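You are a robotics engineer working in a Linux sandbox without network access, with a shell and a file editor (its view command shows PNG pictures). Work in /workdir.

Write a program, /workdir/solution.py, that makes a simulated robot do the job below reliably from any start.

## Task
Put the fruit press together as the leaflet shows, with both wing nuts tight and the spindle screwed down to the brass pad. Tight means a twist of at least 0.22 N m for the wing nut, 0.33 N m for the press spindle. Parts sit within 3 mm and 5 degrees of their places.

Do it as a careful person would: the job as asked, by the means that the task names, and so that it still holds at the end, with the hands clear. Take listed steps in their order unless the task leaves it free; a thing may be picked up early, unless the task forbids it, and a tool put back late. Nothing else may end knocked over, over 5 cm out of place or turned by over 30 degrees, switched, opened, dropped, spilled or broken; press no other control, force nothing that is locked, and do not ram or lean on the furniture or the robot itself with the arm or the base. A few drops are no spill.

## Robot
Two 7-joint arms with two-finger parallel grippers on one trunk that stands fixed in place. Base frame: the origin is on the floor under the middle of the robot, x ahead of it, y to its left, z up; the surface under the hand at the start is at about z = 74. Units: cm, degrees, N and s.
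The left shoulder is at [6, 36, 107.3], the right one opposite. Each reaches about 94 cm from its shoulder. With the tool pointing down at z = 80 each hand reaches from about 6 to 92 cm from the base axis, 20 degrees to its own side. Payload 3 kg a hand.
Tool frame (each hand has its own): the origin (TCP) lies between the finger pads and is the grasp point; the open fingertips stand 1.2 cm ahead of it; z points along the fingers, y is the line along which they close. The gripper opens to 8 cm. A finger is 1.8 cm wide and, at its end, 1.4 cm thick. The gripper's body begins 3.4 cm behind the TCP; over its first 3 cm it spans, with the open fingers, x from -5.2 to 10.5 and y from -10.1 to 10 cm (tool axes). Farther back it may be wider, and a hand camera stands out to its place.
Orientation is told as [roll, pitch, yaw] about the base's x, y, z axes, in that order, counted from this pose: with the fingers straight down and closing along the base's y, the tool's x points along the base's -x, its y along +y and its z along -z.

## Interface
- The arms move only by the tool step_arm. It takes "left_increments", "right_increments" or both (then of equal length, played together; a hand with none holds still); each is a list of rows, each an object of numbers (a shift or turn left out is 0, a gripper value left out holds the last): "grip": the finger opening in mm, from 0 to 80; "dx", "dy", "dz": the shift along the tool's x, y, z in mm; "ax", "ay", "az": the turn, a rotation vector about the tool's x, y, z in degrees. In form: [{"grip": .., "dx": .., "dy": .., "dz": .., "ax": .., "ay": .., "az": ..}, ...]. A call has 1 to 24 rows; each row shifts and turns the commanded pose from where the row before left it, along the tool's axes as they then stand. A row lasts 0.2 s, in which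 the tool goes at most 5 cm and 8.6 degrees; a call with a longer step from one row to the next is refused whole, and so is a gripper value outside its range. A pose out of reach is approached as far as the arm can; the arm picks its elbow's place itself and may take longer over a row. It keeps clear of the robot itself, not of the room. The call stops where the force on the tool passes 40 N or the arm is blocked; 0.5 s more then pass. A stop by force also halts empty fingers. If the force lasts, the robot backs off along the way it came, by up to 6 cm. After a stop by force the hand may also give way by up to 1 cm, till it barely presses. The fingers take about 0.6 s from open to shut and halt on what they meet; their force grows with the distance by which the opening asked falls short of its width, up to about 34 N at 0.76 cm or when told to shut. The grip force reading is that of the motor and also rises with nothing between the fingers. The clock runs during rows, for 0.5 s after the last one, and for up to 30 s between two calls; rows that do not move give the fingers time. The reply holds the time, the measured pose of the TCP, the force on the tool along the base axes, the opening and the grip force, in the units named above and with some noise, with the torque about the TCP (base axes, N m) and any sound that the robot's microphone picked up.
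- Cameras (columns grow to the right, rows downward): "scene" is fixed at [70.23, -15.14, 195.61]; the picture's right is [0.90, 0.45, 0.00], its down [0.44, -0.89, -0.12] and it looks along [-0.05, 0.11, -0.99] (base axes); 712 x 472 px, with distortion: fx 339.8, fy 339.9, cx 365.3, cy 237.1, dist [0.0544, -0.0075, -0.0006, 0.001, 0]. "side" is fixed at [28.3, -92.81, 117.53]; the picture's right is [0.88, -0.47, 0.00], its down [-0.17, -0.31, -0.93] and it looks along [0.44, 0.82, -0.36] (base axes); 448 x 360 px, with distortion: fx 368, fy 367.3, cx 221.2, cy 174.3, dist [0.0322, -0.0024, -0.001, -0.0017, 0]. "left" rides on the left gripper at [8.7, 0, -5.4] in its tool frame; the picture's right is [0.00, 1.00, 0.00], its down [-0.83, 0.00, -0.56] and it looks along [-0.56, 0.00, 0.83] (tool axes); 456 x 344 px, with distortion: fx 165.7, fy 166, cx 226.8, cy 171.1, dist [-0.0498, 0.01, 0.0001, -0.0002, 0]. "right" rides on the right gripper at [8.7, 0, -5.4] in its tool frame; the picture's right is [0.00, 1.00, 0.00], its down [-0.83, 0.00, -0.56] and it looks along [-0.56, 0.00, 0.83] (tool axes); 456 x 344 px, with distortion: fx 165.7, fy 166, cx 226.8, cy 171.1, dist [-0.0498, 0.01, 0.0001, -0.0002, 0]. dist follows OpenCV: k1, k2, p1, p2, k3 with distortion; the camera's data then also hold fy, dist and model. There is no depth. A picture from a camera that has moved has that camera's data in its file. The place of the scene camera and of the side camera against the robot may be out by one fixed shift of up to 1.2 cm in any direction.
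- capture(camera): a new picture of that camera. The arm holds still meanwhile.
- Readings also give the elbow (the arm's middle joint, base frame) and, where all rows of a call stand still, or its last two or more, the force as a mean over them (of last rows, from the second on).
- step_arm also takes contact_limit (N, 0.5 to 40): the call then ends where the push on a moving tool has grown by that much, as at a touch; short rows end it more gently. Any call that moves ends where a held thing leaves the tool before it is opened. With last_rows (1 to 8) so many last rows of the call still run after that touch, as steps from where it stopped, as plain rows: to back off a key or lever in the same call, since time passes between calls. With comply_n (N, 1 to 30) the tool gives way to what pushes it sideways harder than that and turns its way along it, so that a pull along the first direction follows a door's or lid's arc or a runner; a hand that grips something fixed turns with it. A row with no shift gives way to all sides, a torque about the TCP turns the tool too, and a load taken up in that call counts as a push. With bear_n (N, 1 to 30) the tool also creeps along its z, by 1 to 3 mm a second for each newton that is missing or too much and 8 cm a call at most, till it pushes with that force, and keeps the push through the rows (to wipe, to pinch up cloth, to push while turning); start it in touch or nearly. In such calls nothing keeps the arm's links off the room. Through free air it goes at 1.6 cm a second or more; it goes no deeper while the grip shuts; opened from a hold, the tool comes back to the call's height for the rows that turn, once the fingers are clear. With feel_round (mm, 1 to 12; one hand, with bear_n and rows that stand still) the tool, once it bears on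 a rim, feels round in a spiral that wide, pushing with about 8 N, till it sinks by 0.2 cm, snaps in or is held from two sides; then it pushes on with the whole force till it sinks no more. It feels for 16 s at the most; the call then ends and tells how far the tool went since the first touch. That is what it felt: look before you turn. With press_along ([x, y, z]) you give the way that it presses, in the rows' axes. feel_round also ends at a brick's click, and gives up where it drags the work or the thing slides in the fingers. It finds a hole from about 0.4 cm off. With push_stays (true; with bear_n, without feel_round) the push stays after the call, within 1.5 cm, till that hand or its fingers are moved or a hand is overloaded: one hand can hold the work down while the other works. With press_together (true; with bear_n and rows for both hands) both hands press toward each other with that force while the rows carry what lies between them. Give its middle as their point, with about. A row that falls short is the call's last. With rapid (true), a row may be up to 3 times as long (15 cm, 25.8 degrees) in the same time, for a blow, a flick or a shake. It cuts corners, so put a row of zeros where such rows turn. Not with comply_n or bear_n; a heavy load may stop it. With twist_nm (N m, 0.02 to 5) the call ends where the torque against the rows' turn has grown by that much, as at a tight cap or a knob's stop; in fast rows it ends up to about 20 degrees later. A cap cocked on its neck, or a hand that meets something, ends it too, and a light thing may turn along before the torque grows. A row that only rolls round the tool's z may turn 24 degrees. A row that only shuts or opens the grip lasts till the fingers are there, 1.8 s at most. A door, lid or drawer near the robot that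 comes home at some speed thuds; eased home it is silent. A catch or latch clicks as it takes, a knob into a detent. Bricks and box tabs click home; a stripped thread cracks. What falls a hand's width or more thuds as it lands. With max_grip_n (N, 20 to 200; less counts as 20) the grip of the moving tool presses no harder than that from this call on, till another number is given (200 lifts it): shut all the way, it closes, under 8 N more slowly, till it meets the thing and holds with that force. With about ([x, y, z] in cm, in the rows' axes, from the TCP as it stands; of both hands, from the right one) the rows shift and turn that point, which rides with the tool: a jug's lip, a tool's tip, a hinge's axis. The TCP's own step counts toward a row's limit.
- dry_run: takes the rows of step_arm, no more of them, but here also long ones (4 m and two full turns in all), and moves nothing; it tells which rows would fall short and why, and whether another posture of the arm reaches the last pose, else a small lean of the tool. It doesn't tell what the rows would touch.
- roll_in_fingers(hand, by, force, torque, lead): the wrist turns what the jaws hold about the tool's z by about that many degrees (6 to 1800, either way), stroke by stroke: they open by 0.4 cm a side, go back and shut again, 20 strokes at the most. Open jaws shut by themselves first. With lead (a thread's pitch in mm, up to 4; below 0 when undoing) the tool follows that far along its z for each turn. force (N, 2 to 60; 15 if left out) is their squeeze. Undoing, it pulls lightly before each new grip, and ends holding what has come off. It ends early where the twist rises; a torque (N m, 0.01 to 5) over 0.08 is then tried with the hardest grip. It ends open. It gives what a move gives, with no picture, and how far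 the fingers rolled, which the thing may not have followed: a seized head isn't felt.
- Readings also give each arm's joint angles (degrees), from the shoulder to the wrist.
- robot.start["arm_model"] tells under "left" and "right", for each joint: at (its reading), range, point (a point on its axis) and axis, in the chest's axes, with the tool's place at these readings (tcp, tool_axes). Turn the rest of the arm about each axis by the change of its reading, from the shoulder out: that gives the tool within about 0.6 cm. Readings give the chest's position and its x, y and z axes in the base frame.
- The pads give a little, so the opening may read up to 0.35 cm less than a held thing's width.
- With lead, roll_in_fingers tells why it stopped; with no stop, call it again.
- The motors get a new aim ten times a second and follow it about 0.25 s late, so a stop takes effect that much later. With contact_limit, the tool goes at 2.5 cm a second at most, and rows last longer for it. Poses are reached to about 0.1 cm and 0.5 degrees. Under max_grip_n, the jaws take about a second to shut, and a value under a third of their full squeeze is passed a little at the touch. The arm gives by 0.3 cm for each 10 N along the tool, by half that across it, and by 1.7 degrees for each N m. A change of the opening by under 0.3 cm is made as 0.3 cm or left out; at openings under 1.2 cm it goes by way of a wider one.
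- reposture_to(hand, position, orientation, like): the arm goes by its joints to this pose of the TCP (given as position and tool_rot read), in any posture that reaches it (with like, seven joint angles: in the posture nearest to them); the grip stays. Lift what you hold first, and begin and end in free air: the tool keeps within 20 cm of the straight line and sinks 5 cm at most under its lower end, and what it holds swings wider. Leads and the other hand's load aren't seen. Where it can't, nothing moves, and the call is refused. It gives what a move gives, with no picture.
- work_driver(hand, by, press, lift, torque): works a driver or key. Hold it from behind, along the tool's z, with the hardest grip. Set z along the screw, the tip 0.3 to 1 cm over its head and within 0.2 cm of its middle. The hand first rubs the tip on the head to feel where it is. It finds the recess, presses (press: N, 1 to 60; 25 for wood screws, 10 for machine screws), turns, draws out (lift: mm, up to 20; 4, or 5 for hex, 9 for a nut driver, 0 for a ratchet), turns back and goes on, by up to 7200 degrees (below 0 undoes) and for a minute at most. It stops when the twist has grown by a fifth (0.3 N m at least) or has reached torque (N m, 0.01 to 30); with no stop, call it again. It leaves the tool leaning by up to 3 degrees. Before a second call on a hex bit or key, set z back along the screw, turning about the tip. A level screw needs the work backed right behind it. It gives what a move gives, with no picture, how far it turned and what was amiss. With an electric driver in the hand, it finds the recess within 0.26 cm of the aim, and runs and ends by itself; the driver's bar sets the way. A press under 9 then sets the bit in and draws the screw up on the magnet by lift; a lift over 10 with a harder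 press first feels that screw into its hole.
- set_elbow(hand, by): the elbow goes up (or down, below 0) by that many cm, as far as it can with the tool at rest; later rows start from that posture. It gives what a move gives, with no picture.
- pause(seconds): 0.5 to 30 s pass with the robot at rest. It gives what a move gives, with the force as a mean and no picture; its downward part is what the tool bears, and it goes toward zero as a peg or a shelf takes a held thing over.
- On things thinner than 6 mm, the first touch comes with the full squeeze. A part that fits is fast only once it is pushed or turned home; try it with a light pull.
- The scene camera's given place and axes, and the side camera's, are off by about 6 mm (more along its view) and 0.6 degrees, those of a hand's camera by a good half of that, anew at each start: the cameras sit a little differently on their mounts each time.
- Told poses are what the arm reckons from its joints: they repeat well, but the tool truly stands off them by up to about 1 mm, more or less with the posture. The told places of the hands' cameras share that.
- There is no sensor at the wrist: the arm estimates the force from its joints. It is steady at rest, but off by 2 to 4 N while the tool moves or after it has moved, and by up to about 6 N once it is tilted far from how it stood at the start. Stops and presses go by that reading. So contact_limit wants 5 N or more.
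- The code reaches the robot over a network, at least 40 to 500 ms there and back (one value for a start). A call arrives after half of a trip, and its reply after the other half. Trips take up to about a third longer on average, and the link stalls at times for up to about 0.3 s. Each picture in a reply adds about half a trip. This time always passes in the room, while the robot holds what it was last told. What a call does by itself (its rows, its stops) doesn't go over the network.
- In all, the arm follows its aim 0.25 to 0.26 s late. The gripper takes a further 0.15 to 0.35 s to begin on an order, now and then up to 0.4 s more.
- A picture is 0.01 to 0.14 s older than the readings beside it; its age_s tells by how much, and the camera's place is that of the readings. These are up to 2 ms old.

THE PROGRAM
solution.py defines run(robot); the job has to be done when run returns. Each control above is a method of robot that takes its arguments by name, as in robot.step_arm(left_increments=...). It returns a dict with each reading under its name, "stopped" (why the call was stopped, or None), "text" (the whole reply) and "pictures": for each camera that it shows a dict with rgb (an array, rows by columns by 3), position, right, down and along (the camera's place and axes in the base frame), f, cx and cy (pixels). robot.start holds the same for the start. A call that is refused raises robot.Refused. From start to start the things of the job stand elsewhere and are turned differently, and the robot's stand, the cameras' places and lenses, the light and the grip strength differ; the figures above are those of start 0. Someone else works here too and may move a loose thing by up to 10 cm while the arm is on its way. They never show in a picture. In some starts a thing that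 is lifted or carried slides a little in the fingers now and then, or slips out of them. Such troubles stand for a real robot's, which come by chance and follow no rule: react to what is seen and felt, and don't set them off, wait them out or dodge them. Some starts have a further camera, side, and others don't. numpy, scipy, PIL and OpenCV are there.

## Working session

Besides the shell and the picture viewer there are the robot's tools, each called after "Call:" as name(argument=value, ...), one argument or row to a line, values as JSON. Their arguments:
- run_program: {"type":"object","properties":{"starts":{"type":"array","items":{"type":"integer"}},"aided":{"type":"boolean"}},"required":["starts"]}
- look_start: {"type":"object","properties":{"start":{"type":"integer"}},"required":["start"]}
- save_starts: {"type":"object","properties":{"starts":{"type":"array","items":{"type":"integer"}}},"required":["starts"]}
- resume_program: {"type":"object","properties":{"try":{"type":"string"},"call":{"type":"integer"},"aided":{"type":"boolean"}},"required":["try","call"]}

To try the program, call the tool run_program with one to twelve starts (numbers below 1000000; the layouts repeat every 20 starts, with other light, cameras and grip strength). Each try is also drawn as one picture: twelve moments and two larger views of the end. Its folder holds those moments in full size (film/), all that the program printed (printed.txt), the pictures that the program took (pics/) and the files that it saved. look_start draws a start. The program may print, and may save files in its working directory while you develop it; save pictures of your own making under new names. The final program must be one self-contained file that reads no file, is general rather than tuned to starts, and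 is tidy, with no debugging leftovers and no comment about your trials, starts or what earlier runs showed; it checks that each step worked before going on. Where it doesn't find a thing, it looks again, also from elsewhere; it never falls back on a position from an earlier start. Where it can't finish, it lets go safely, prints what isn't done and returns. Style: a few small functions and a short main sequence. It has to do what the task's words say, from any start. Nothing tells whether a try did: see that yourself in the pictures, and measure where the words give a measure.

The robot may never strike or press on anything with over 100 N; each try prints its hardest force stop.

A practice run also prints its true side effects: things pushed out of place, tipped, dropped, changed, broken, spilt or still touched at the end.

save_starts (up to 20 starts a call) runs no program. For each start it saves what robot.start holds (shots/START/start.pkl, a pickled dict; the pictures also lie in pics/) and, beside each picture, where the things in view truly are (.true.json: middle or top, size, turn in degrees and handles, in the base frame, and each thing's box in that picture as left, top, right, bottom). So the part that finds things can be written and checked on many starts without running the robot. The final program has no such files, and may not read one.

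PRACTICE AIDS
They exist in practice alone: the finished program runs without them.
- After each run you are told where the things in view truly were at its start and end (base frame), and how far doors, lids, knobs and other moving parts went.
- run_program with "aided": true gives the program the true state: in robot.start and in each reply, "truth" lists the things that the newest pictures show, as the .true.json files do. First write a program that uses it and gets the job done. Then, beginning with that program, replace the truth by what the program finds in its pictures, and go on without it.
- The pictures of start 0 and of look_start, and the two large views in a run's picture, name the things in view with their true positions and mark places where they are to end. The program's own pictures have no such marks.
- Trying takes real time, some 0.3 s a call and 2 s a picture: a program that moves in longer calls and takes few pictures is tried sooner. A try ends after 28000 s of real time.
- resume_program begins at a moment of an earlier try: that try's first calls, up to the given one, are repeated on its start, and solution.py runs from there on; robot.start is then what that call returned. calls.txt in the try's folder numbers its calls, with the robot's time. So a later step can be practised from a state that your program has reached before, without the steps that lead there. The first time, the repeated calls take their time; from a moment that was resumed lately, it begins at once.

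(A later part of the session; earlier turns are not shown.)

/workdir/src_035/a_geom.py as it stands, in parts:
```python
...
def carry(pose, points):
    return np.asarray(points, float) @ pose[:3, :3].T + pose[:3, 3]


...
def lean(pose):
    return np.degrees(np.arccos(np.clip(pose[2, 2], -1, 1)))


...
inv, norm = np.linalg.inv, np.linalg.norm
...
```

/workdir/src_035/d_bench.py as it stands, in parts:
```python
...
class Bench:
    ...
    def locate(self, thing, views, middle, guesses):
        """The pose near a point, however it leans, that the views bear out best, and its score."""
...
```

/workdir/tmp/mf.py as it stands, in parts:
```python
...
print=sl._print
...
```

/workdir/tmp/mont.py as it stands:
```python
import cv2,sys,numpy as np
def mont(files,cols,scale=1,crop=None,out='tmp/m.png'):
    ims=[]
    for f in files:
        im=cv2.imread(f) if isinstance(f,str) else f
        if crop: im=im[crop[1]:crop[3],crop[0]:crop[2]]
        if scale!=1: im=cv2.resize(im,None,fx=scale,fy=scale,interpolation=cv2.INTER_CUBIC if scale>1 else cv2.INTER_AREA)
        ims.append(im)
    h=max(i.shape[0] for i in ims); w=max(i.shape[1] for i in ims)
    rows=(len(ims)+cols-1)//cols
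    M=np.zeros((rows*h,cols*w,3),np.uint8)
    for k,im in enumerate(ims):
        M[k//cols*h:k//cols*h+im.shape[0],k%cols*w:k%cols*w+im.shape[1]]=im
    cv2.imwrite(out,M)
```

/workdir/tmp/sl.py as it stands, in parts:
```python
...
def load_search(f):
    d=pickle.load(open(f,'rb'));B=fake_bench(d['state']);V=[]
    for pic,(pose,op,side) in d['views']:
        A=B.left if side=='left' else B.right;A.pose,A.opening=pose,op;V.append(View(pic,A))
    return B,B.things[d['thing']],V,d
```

```bash
cd /workdir; python3 tmp/scan.py 035 | cut -c1-170
```

```text
===== runs/035_start10
cal 0.95 [ 0.03  0.15 -0.32 -0.01 -0.2   0.03]
cal 0.94 [ 0.19 -0.25 -0.82 -0.32  0.06 -0.08]
92:seat_ram   centre ring [0.04 0.04]
98:seat_ram   slid? [ 0.02  0.02  1.18 -0.03  0.14 -0.  ] 0.95 True
126:seat_pad @@@ INJECT pad at [ 63.51 -41.86  78.7 ]
127:seat_pad Setback with the pad: the pad has slipped out of the fingers.
168:seat_pad @@@ INJECT pad at [ 63.13 -42.25  78.69]
169:seat_pad Setback with the pad: the pad has slipped out of the fingers.
234:seat_bar   centre ram [-0.22 -0.01]
240:seat_bar   centre ram [-0.09  0.03]
268:fasten_nut @@@ INJECT nut at [ 44.59 -23.97  78.01]
269:fasten_nut Setback with the wing nuts: the nut has slipped out of the fingers.
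329:retrieve   unwind [-76.1, -3.4, 72.6, 170.1, -32.3, 2.7, -121.4] [2.9, -38.6, -1.6, 154.6, -1.2, 63.9, -148.1] [ 39.68 
395:fasten_nut Setback with the wing nuts: the nut has slipped out of the fingers.
623:retrieve   lies nut [ 49.31 -22.41  75.67 -34.74 -49.25   9.46]
624:retrieve @@@ GIVE UP nut no way to pick up the fallen nut
625:retrieve Setback with picking up the nut: no way to pick up the fallen nut.
769:fasten_nut @@@ INJECT nut at [ 41.73 -11.3   78.01]
770:fasten_nut Setback with the wing nuts: the nut has slipped out of the fingers.
922:fasten_spindle @@@ INJECT spindle at [ 42.78 -39.81  78.09]
923:fasten_spindle Setback with the spindle: the spindle has slipped out of the fingers.
1041:fasten_spindle @@@ INJECT spindle at [ 45.58 -45.56  86.45]
1042:fasten_spindle Setback with the spindle: the spindle has slipped out of the fingers.
1099:retrieve   lies spindle [  63.05  -32.3    78.66 -172.01   -3.27    9.92]
1100:retrieve @@@ GIVE UP spindle no way to pick up the fallen spindle
1101:retrieve Setback with picking up the spindle: no way to pick up the fallen spindle.
1104:retrieve The press is together.

low: held:ram 0.34@97;
===== runs/035_start16
cal 0.91 [-0.18 -0.11 -0.01 -0.14 -0.02  0.05]
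cal 0.94 [-0.32  0.06  0.27  0.06 -0.2   0.07]
58:seat_ring Setback with the ring: the ring is not where it was.
106:seat_ram   centre ring [-0.09  0.08]
150:seat_pad @@@ INJECT pad at [ 42.31 -38.75  78.7 ]
151:seat_pad Setback with the pad: the pad has slipped out of the fingers.
195:seat_pad @@@ INJECT pad at [ 41.12 -38.44  78.79]
196:seat_pad Setback with the pad: the pad has slipped out of the fingers.
243:seat_pad Setback with the pad: the pad is not where it was.
258:seat_pad Setback with the pad: the pad is not where it was.
273:seat_pad Setback with the pad: the pad is not where it was.
288:seat_pad Setback with the pad: the pad is not where it was.
303:seat_pad Setback with the pad: the pad is not where it was.
320:seat_pad Setback with the pad: the pad is not where it was.
336:seat_pad Setback with the pad: the pad is not where it was.
351:seat_pad Setback with the pad: the pad is not where it was.
354:seat_pad Not done: the pad and all that follows.

low: sight ring:ring 0.1@56; sight pad:pad 0.0@241;
===== runs/035_start3
cal 0.90 [ 0.01 -0.31  0.63 -0.21  0.16  0.03]
cal 0.94 [-0.19 -0.23 -0.52  0.15  0.46 -0.07]
90:seat_ram   centre ring [-0.09  0.08]
124:seat_pad Setback with the pad: the pad is not where it was.
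139:seat_pad Setback with the pad: the pad has slipped out of the fingers.
180:seat_pad @@@ INJECT pad at [ 56.14 -23.31  78.69]
181:seat_pad Setback with the pad: the pad has slipped out of the fingers.
223:seat_pad @@@ INJECT pad at [ 56.39 -23.56  78.7 ]
224:seat_pad Setback with the pad: the pad has slipped out of the fingers.
258:retrieve   lies pad [ 57.92 -23.45  75.19  -0.   -88.42  -2.29]
332:seat_bar   centre ram [ 0.01 -0.03]
380:fasten_nut @@@ INJECT nut at [55.77  6.74 78.01]
381:fasten_nut Setback with the wing nuts: the nut has slipped out of the fingers.
532:fasten_spindle @@@ INJECT spindle at [ 72.79 -47.99  77.44]
533:fasten_spindle Setback with the spindle: the spindle has slipped out of the fingers.
618:fasten_spindle left 2.80
621:fasten_spindle   slid? [-0.06 -0.   -0.15  0.04 -3.48 -0.23] 0.73 True
645:fasten_spindle @@@ INJECT spindle at [ 60.64 -40.31  86.46]
646:fasten_spindle Setback with the spindle: the spindle has slipped out of the fingers.
705:retrieve   lies spindle [ 59.95 -39.39  78.77   0.23  -0.63  35.71]
762:fasten_spindle The press is together.
3.29 turns [0.31 0.65 0.61 0.59]
low: sight spindle:survey 0.54@34; sight pad:pad 0.0@122; rolled:f_spindle 0.52@608; held:f_spindle 0.53@609; sight bar:f_spindle 0.53@744;
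===== runs/035_start6
cal 0.98 [-0.01 -0.08 -0.59  0.16  0.51 -0.15]
cal 0.93 [ 0.31  0.19 -0.54 -0.48  0.03 -0.32]
82:seat_ring   slid? [ 0.06 -0.02  0.08  0.06 -4.49 -0.15] 0.95 True
83:seat_ring left 11.45
103:seat_ram   centre ring [ 0.1  -0.03]
137:seat_pad @@@ INJECT pad at [ 59.07 -45.22  78.69]
138:seat_pad Setback with the pad: the pad has slipped out of the fingers.
179:seat_pad @@@ INJECT pad at [ 61.02 -35.94  78.69]
180:seat_pad Setback with the pad: the pad has slipped out of the fingers.
242:seat_bar   centre ram [-0.12 -0.04]
292:fasten_nut @@@ INJECT nut at [ 48.32 -11.21  78.01]
293:fasten_nut Setback with the wing nuts: the nut has slipped out of the fingers.
466:fasten_spindle @@@ INJECT spindle at [ 50.5  -45.4   86.45]
467:fasten_spindle Setback with the spindle: the spindle has slipped out of the fingers.
585:fasten_spindle touch 0.31
600:fasten_spindle The press is together.
3.37 turns 7 0.41 0.62 0.58 0.65]
low: held:ring 0.28@81; sight bar:f_spindle 0.47@553;
```

```bash
cd /workdir && sed -n 196,262p runs/035_start16/log.txt | cut -c1-170; cat tmp/sh.py
```

```text
Setback with the pad: the pad has slipped out of the fingers.
    [s021]
##### retrieve
=== state at 399.2
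  elbow -23.9 -31.5 35.6 [-19.6, -30.1, 30.5]
  elbow -19.6 -30.2 30.5 [-11.6, -28.5, 21.0]
    cand [ 40.13 -39.55  74.6   -1.84  -1.88   0.07] 0.82 0.67 0.0
    cand [ 40.14 -39.54  74.61   0.82   0.68  -0.01] 0.82 0.68 0.0
    cand [ 40.13 -39.56  74.61  -0.26  -1.33   0.01] 0.86 0.68 0.0
    cand [ 40.13 -39.55  74.61  -1.7   -1.84   0.06] 0.83 0.67 0.0
    cand [ 40.13 -39.57  74.61   3.37   0.45   0.01] 0.8 0.69 0.0
    cand [  40.21  -39.68   74.88 -107.23  -51.63   21.92] 0.57 0.69 0.42
    cand [ 40.17 -39.59  74.78 -10.14  81.12 179.82] 0.56 0.69 0.5
    cand [ 40.16 -39.48  74.79 -57.22 -67.43 -41.35] 0.64 0.68 0.52
    cand [  40.13  -39.54   74.66  -94.36  -35.56 -139.74] 0.72 0.56 0.56
    cand [  40.08  -39.49   74.71 -105.35  -41.27 -116.96] 0.62 0.62 0.59
    cand [  40.14  -39.52   74.66   87.98   47.04 -119.75] 0.62 0.61 0.53
  search 2 1.13 [ 40.13 -39.56  74.61  -0.26  -1.33   0.01]
    [s022]
    cand [ 40.13 -39.54  74.7   -0.03  -0.36   0.04] 0.84 0.8 0.0
    cand [ 40.12 -39.53  74.71   3.51   2.24   0.08] 0.78 0.8 0.0
    cand [ 40.12 -39.54  74.71   3.37   2.27   0.08] 0.78 0.81 0.0
    cand [ 40.13 -39.54  74.7    0.98  -0.22  -0.01] 0.82 0.8 0.0
    cand [ 40.12 -39.53  74.71   3.48   2.36   0.09] 0.79 0.8 0.0
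    cand [ 40.13 -39.54  74.71   0.17  -0.08  -0.  ] 0.83 0.8 0.0
    cand [  40.15  -39.56   74.78  -73.26  -53.6  -164.82] 0.55 0.72 0.51
    cand [ 40.18 -39.48  74.86 101.72  40.48  18.85] 0.51 0.76 0.42
    cand [ 40.18 -39.65  74.91  72.71 -38.84  -7.59] 0.52 0.83 0.41
    cand [  40.1   -39.48   74.85 -104.45    2.72 -141.77] 0.58 0.75 0.48
    cand [ 40.22 -39.49  74.81 -99.19  -9.52  -3.47] 0.49 0.71 0.46
    cand [ 40.17 -39.64  74.91 111.71 -34.4  139.52] 0.54 0.83 0.45
  search 3 1.16 [ 40.13 -39.54  74.7   -0.03  -0.36   0.04]
    [s023]
##### seat_pad
=== state at 431.1
  elbow 18.9 42.7 20.7 [29.9, 41.0, 4.8]
spot pan [55.93  3.66 74.    0.    0.    0.  ] 0.81
  sight pan [-0.01  0.   -0.02  0.    0.   -0.  ] 0.82
  elbow 9.4 -51.8 -27.4 [-1.9, -48.2, -17.0]
  elbow -33.9 13.9 27.3 [-33.9, 13.7, 27.4]
spot pad [ 40.46 -39.54  74.     0.     0.     0.  ] 0.81
  sight pad [-0.25  0.03 -0.    0.    0.    0.  ] 0.94
choose pad 1.35 [ 40.21 -39.51  76.2    0.     0.     0.  ] [55.72  3.49 89.36  0.    0.   87.11]
  elbow -33.9 13.7 27.4 [-33.9, 13.7, 27.4]
  sight pad [-0.15 -0.    0.    0.    0.    0.  ] 1.0
  sight pad [ 0.  0. -0.  0.  0.  0.] 0.0
    [s024]
Setback with the pad: the pad is not where it was.
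    [s025]
##### seat_pad
=== state at 473.0
spot pan [55.93  3.66 74.    0.    0.    0.  ] 0.81
  sight pan [-0.01  0.01 -0.02  0.    0.    0.03] 0.82
  elbow 5.5 -50.1 -23.8 [-12.0, -46.5, -7.2]
  elbow -42.7 15.3 36.1 [-42.8, 15.1, 36.1]
spot pad [ 40.4  -39.52  74.     0.     0.     0.  ] 0.82
  sight pad [-0.2   0.01 -0.    0.    0.    0.  ] 0.97
choose pad 1.34 [ 40.2 -39.5  76.2   0.    0.    0. ] [55.71  3.47 89.37  0.    0.   87.14]
  elbow -42.8 15.1 36.1 [-42.8, 15.1, 36.1]
  sight pad [-0.12  0.01  0.    0.    0.    0.  ] 1.0
  sight pad [ 0.  0. -0.  0.  0.  0.] 0.0
    [s026]
Setback with the pad: the pad is not where it was.
    [s027]
##### seat_pad
=== state at 512.2
  elbow -44.3 -49.9 23.3 [-27.8, -46.7, 7.9]
import sys,glob;sys.path.insert(0,'tmp')
from mont import *
a=sys.argv[1:];cols=int(a[0]);scale=float(a[1]);crop=eval(a[2]);fs=[]
for x in a[3:]:
    if '_' in x: run=x
    else: fs+=glob.glob(f'runs/{run}/s{int(x):03d}_*.jpg')
mont(fs,cols,scale,crop,'tmp/a.png')
```

```bash
cd /workdir && python3 tmp/sh.py 2 0.6 None 035_start16 24 26 035_start3 $(grep -B1 -m1 "pad is not where" runs/035_start3/log.txt | grep -o 's[0-9][0-9][0-9]' | cut -c2-) ; sed -n 114,140p runs/035_start3/log.txt | cut -c1-150
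```

```text
  stands [-0.17 -0.   -0.05  0.07  0.28 -0.  ] 0.86
    [s011]
##### seat_pad
=== state at 273.5
spot pad [ 61.67 -30.    74.     0.     0.     0.  ] 0.97
  sight pad [-0.11 -0.24  0.01  0.    0.    0.  ] 0.88
choose pad 0.72 [ 61.56 -30.24  76.21   0.     0.    45.  ] [74.93  0.14 89.28  0.    0.   69.47]
  sight pad [-0.03 -0.11 -0.    0.    0.    0.  ] 0.97
  sight pad [ 0.  0. -0.  0.  0.  0.] 0.0
    [s012]
Setback with the pad: the pad is not where it was.
    [s013]
##### seat_pad
=== state at 292.6
spot pan [75.2   0.02 74.    0.    0.    0.  ] 0.78
  sight pan [ 0.    0.   -0.03  0.    0.    0.2 ] 0.77
  elbow 5.1 -50.5 -23.7 [-8.6, -47.2, -10.8]
spot pad [ 55.2  -23.02  74.     0.     0.     0.  ] 0.97
spot pad [ 54.86 -22.69  74.     0.     0.     0.  ] 0.99
  sight pad [ 0.07 -0.2   0.    0.    0.    0.  ] 0.88
choose pad 0.72 [ 54.94 -22.89  76.2    0.     0.    60.  ] [75.06  0.05 89.36  0.    0.   69.67]
  sight pad [-0.06 -0.09  0.    0.    0.    0.  ] 1.0
  sight pad [ 0.05  0.04 -0.01  0.    0.    0.  ] 0.97
  shut t=341.5 [ 54.91 -22.95  76.16   0.     0.2   59.9 ] F [-1.  -0.2  0.4] T [0.11 0.   0.16] open 2.23 41.9  
  STOP t=343.4 [ 54.89 -22.91  78.68   0.     0.2   59.9 ] F [-1.2 -0.1 -1.5] T [ 0.1  -0.13 -0.11] open 0.0 30.2 stopped in row 6 (right hand): the h
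Setback with the pad: the pad has slipped out of the fingers.
    [s014]
```

View /workdir/tmp/a.png

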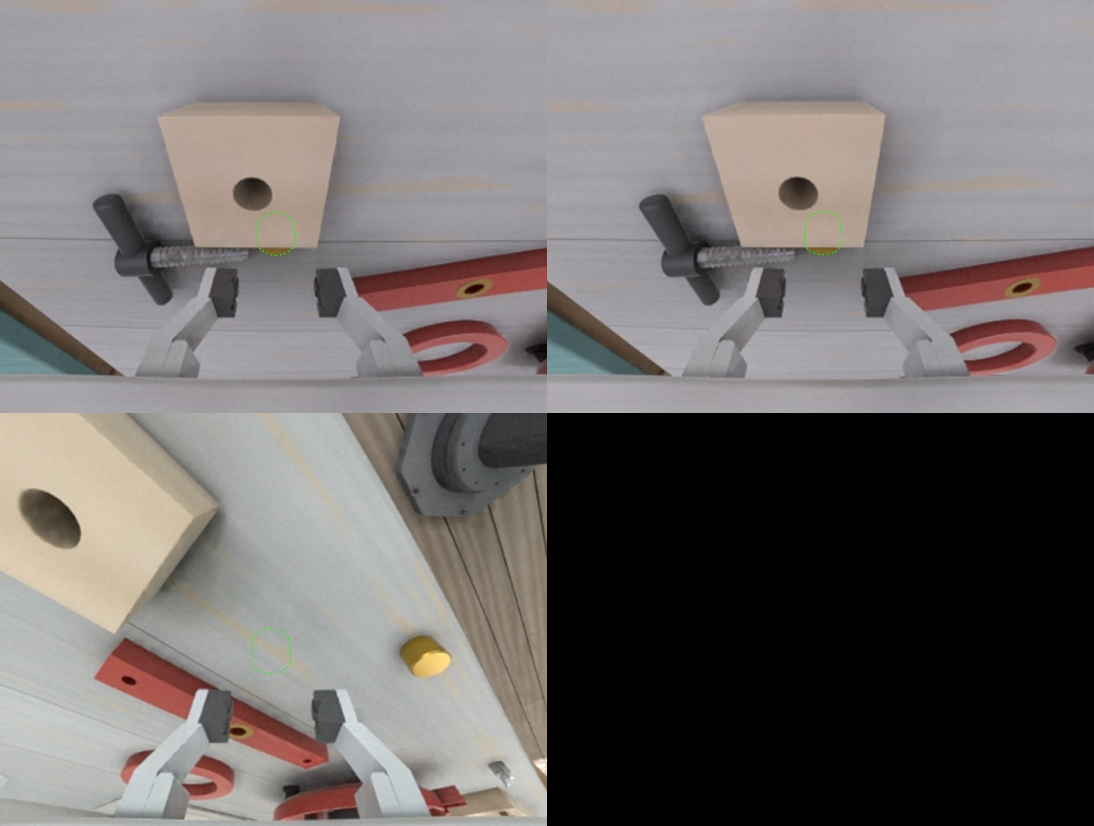

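```bash
cd /workdir && grep -n "search [0-9]\|\[s0\|lies\|Setback\|INJECT\|#####\|choose" runs/035_start10/log.txt | sed -n '/^26[0-9]/,$p' | cut -c1-140 | head -90
```

```text
260:##### fasten_nut
264:choose nut 0.07 [ 44.6  -23.96  75.5    0.     0.   109.46] [ 61.37 -14.19  93.3    0.     0.    44.13]
268:@@@ INJECT nut at [ 44.59 -23.97  78.01]
269:Setback with the wing nuts: the nut has slipped out of the fingers.
270:    [s028]
271:##### retrieve
326:  search 4 0.87 [  40.56  -35.8    75.42 -107.13   34.04 -148.25]
327:    [s029]
382:  search 5 0.91 [ 47.95 -22.06  74.97  -0.34   1.62 128.47]
383:    [s030]
384:##### fasten_nut
390:choose nut 1.1 [ 47.95 -22.06  75.5    0.     0.   128.49] [ 61.45 -14.18  93.32   0.     0.    44.21]
395:Setback with the wing nuts: the nut has slipped out of the fingers.
396:    [s031]
397:##### retrieve
454:  search 6 0.7 [ 56.8   -9.96  80.37 -19.09  40.12  94.4 ]
455:    [s032]
510:  search 7 0.62 [ 57.74 -10.08  79.97 113.23  14.32 143.5 ]
511:    [s033]
564:  search 8 0.68 [  66.47   -9.76   80.45  -14.56  -41.81 -130.66]
565:    [s034]
621:  search 9 0.73 [ 49.31 -22.41  75.67 -34.74 -49.25   9.46]
622:    [s035]
623:  lies nut [ 49.31 -22.41  75.67 -34.74 -49.25   9.46]
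625:Setback with picking up the nut: no way to pick up the fallen nut.
626:    [s036]
627:##### retrieve
680:  search 10 0.9 [ 48.02 -22.17  74.96  -1.21   1.17 135.65]
681:    [s037]
734:  search 11 0.85 [ 48.   -22.16  74.98  -0.59   2.72 135.78]
735:    [s038]
736:##### fasten_nut
742:choose nut 1.09 [ 48.02 -22.16  75.5    0.     0.   136.69] [ 61.49 -14.19  93.31   0.     0.    44.27]
749:    [s039]
754:    [s040]
760:    [s041]
761:##### fasten_nut
765:choose nut 1.01 [ 41.73 -11.27  75.5    0.     0.    87.86] [61.64  4.21 93.31  0.    0.   89.21]
769:@@@ INJECT nut at [ 41.73 -11.3   78.01]
770:Setback with the wing nuts: the nut has slipped out of the fingers.
771:    [s042]
772:##### retrieve
825:  search 12 0.83 [ 41.85 -11.28  74.92   0.1    0.48  86.37]
826:    [s043]
879:  search 13 0.82 [ 41.83 -11.27  74.98   0.28   0.08  86.65]
880:    [s044]
881:##### fasten_nut
887:choose nut 1.07 [ 41.82 -11.29  75.5    0.     0.    87.96] [61.62  4.21 93.34  0.    0.   89.17]
894:    [s045]
900:    [s046]
901:##### fasten_spindle
918:choose spindle 1.08 [ 42.77 -39.84  75.6   -0.    14.86  63.85] [ 56.33 -45.42  75.61   0.    14.8   60.  ]
922:@@@ INJECT spindle at [ 42.78 -39.81  78.09]
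923:Setback with the spindle: the spindle has slipped out of the fingers.
924:    [s047]
925:##### retrieve
950:  search 14 1.03 [  42.05  -41.16   75.09   43.54  -78.78 -159.11]
951:    [s048]
976:  search 15 0.98 [  42.03  -41.15   75.12   42.58  -80.13 -158.26]
977:    [s049]
978:##### fasten_spindle
992:choose spindle 1.32 [ 41.24 -37.23  75.86   5.02  -0.   -25.89] [ 60.32 -50.43  75.87   5.2    0.    30.  ]
1012:choose spindle 0.69 [ 63.55 -51.66  75.6    0.   -20.06 -58.95] [ 46.06 -45.32  79.44  -0.    64.8   30.02]
1022:    [s050]
1026:    [s051]
1034:    [s052]
1037:choose spindle 0.1 [ 45.66 -45.52  82.49   0.     0.   120.55] [61.56 -5.11 98.33  0.    0.   89.12]
1041:@@@ INJECT spindle at [ 45.58 -45.56  86.45]
1042:Setback with the spindle: the spindle has slipped out of the fingers.
1043:    [s053]
1044:##### retrieve
1071:  search 16 0.87 [  63.08  -32.35   78.68  171.36    3.22 -170.04]
1072:    [s054]
1097:  search 17 0.86 [  63.05  -32.3    78.66  172.01    3.27 -170.08]
1098:    [s055]
1099:  lies spindle [  63.05  -32.3    78.66 -172.01   -3.27    9.92]
1101:Setback with picking up the spindle: no way to pick up the fallen spindle.
1102:    [s056]
```

```bash
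cd /workdir && python3 tmp/sh.py 3 0.45 None 035_start10 29 32 33 34 35 37 53 54 55
```

```text
(no output)
```

View /workdir/tmp/a.png

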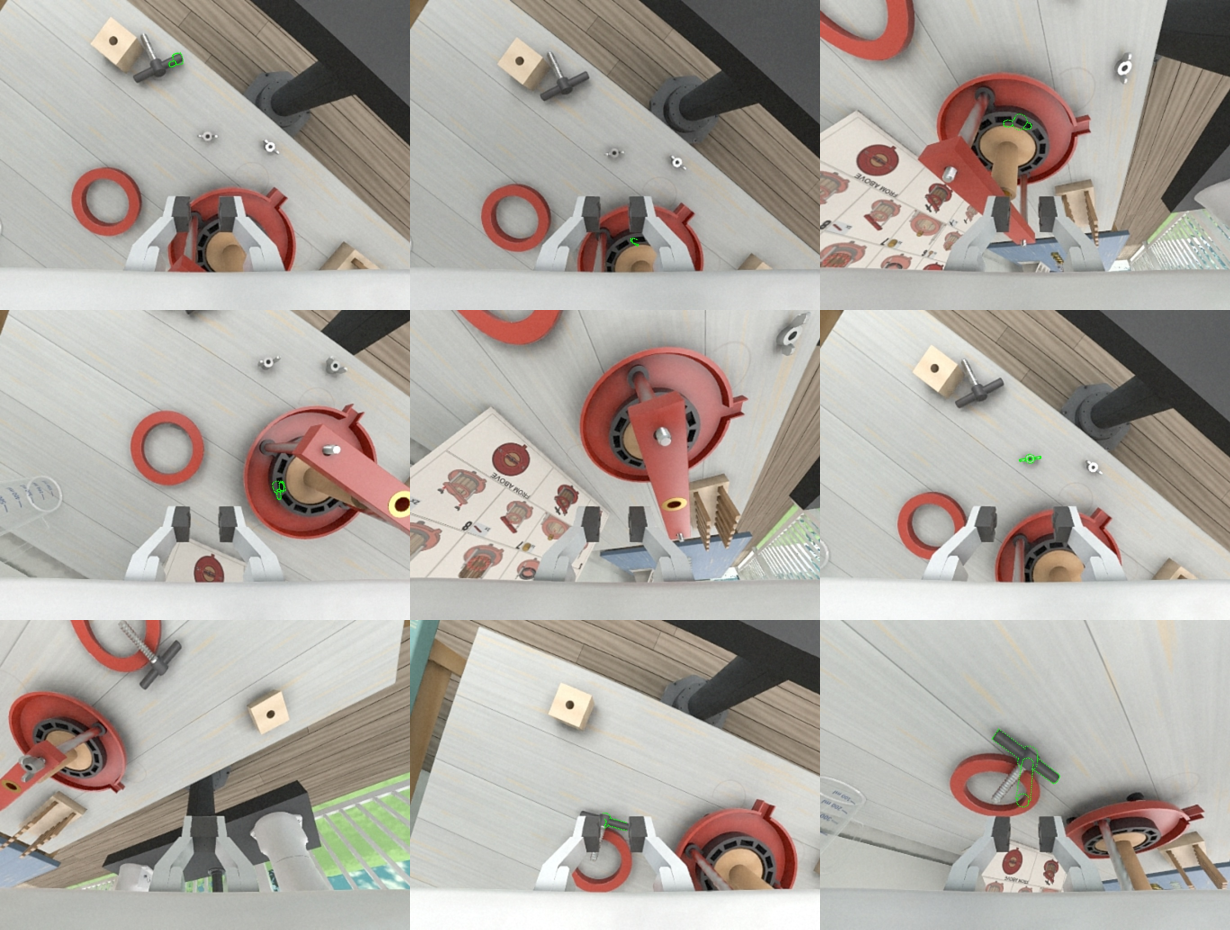

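```bash
cd /workdir && cat tmp/ed.py; ls runs/*/search_*.pkl | wc -l; cat > tmp/t47.py <<'E'
from mf import *
import time
sl.print=lambda *a,**k:None
names=sys.argv[1].split(',')
for f in sorted(glob.glob('runs/0[23]*/search_*.pkl')):
    if len(sys.argv)>2 and not any(a in f for a in sys.argv[2:]): continue
    try: B,th,V,d=load_search(f)
    except Exception as e: continue
    if th.name not in names: continue
    t=time.time();second=len(V)>3
    pose,score=B.locate(th,V,d['at'],[th.pose] if second else [])
    old=d['pose'];m=lambda p:None if p is None else np.r_[carry(p,th.shape.middle),lean(p)].round(1)
    same=old is not None and pose is not None and norm(m(old)[:3]-m(pose)[:3])<.5 and abs(abs(m(old)[3]-90)-abs(m(pose)[3]-90))<10
    print(f[5:-4],th.name,len(V),m(pose),round(score,2),'' if same else 'WAS %s'%m(old),'%.0fs'%(time.time()-t),flush=True)
E
time python3 tmp/t47.py nut,spindle 03 > tmp/t47_before.txt; cat tmp/t47_before.txt | cut -c1-150
```

```text
def sub(f,a,b):
    f=[g for g in __import__('glob').glob('/workdir/src/*.py') if g.split('/')[-1].startswith(f)][0]
    s=open(f).read(); assert s.count(a)==1,(f,a,s.count(a)); open(f,'w').write(s.replace(a,b))
177
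031_start47/search_02 nut 3 [ 62.9 -29.   75.    2.4] 0.84 WAS [ 45.9 -30.5  75.9  50.1] 5s
031_start47/search_03 nut 3 [ 81.2 -18.2  76.1  62.8] 0.4 WAS [ 85.3 -12.7  84.   53.7] 4s
031_start47/search_04 nut 3 [ 63.  -27.7  75.9  63.5] 0.84 WAS [ 63.4 -27.7  75.5  65.3] 7s
031_start47/search_05 nut 6 [ 62.9 -29.   75.    1.3] 0.9  12s
031_start51/search_02 nut 3 [ 56.  -26.   74.9   2.1] 0.91 WAS [ 55.8 -25.8  75.   83.7] 8s
031_start51/search_03 nut 6 [ 56.  -26.   74.9   1.4] 0.86 WAS [ 55.9 -26.   75.3  60.1] 12s
031_start51/search_04 nut 3 [ 56.  -26.   75.    2.4] 0.81 WAS [ 56.3 -27.1  75.2  71.8] 8s
031_start51/search_05 nut 6 [ 56.  -26.   74.9   2.8] 0.81 WAS [ 55.9 -26.   74.9  17.5] 12s
031_start51/search_06 nut 3 [ 56.  -26.   75.    1.4] 0.8 WAS [ 55.4 -27.2  75.   85.6] 6s
031_start51/search_07 nut 6 [ 56.  -26.   74.9   2.7] 0.82 WAS [ 55.4 -27.3  75.2  77.6] 11s
031_start51/search_08 nut 3 [ 86.4 -18.3  81.3  65.5] 0.29 WAS [ 86.2 -18.6  82.   51.4] 6s
031_start51/search_09 nut 3 [ 84.6  -3.1  75.2 101. ] 0.37 WAS [84.4 -4.  78.1 73.3] 6s
033_start14/search_00 spindle 3 [56.4 42.6 74.8 77. ] 0.14  7s
033_start14/search_01 spindle 3 [ 57.5  47.8  80.1 134.1] 0.35  6s
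033_start14/search_02 spindle 3 [57.4 75.3 77.2 51.5] 0.54  6s
033_start14/search_03 spindle 6 [66.4 82.3 75.3 80.6] 0.44  10s
033_start14/search_04 spindle 3 [35.3 75.6 77.  42.4] 0.53  7s
033_start14/search_05 spindle 6 [ 48.1  80.2  78.3 151.9] 0.49  9s
033_start14/search_06 spindle 3 [ 39.2  80.4  78.6 165.3] 0.6  5s
033_start14/search_07 spindle 6 [ 48.8  80.1  78.5 168.6] 0.43  9s
033_start14/search_08 spindle 3 [27.8 72.4 78.3  5.6] 0.67  7s
033_start14/search_09 spindle 6 [ 38.7  73.7  78.  174.6] 0.42  9s
033_start14/search_10 spindle 3 [32.3 41.2 87.  63.7] 0.39  5s
033_start14/search_19 nut 3 [ 56.4 -30.1  74.9   3.6] 0.81  6s
033_start14/search_20 nut 6 [ 56.4 -30.1  74.9   0.9] 0.85  12s
033_start17/search_12 nut 3 [ 47.2 -11.9  74.9   0.6] 0.93  8s
033_start17/search_13 nut 6 [ 47.3 -11.9  75.    0.7] 0.82  14s
035_start10/search_04 nut 3 [ 40.6 -35.8  75.4 104.1] 0.87  7s
035_start10/search_05 nut 6 [ 47.9 -22.1  75.    1.7] 0.91  10s
035_start10/search_06 nut 3 [ 56.8 -10.   80.4  43.7] 0.7  3s
035_start10/search_07 nut 6 [ 57.7 -10.1  80.  112.5] 0.62  6s
035_start10/search_08 nut 3 [66.5 -9.8 80.5 43.8] 0.68  3s
035_start10/search_09 nut 6 [ 49.3 -22.4  75.7  57.6] 0.73  12s
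035_start10/search_10 nut 3 [ 48.  -22.2  75.    1.7] 0.9  9s
035_start10/search_11 nut 6 [ 48.  -22.2  75.    2.8] 0.85  14s
035_start10/search_12 nut 3 [ 41.8 -11.3  74.9   0.5] 0.83  5s
035_start10/search_13 nut 6 [ 41.8 -11.3  75.    0.3] 0.82  13s
035_start10/search_14 spindle 3 [ 42.1 -41.2  75.1  81.9] 1.03  5s
035_start10/search_15 spindle 6 [ 42.  -41.2  75.1  82.7] 0.98  8s
035_start10/search_16 spindle 3 [ 63.1 -32.4  78.7 170.8] 0.87  5s
035_start10/search_17 spindle 6 [ 63.  -32.3  78.7 171.4] 0.86  8s
035_start3/search_08 nut 3 [55.8  6.8 75.1  1.4] 0.9  8s
035_start3/search_09 nut 6 [55.8  6.8 75.1  0.3] 0.87  15s
035_start3/search_10 spindle 3 [ 73.1 -48.   75.   85.3] 0.98  5s
035_start3/search_11 spindle 6 [ 73.1 -48.1  75.1  86. ] 0.9  9s
035_start3/search_12 spindle 3 [ 60.  -39.4  78.8   1.1] 1.2  4s
035_start3/search_13 spindle 6 [ 60.  -39.4  78.8   0.7] 1.18  7s
035_start6/search_04 nut 3 [ 48.4 -11.1  74.9   2. ] 0.81  7s
035_start6/search_05 nut 6 [ 48.4 -11.1  74.9   0.5] 0.85  10s
035_start6/search_06 spindle 3 [ 50.5 -45.4  78.8   0.7] 1.22  3s
035_start6/search_07 spindle 6 [ 50.5 -45.4  78.8   1.4] 1.21  5s
real	6m41.061s
user	7m6.454s
sys	0m3.444s
```

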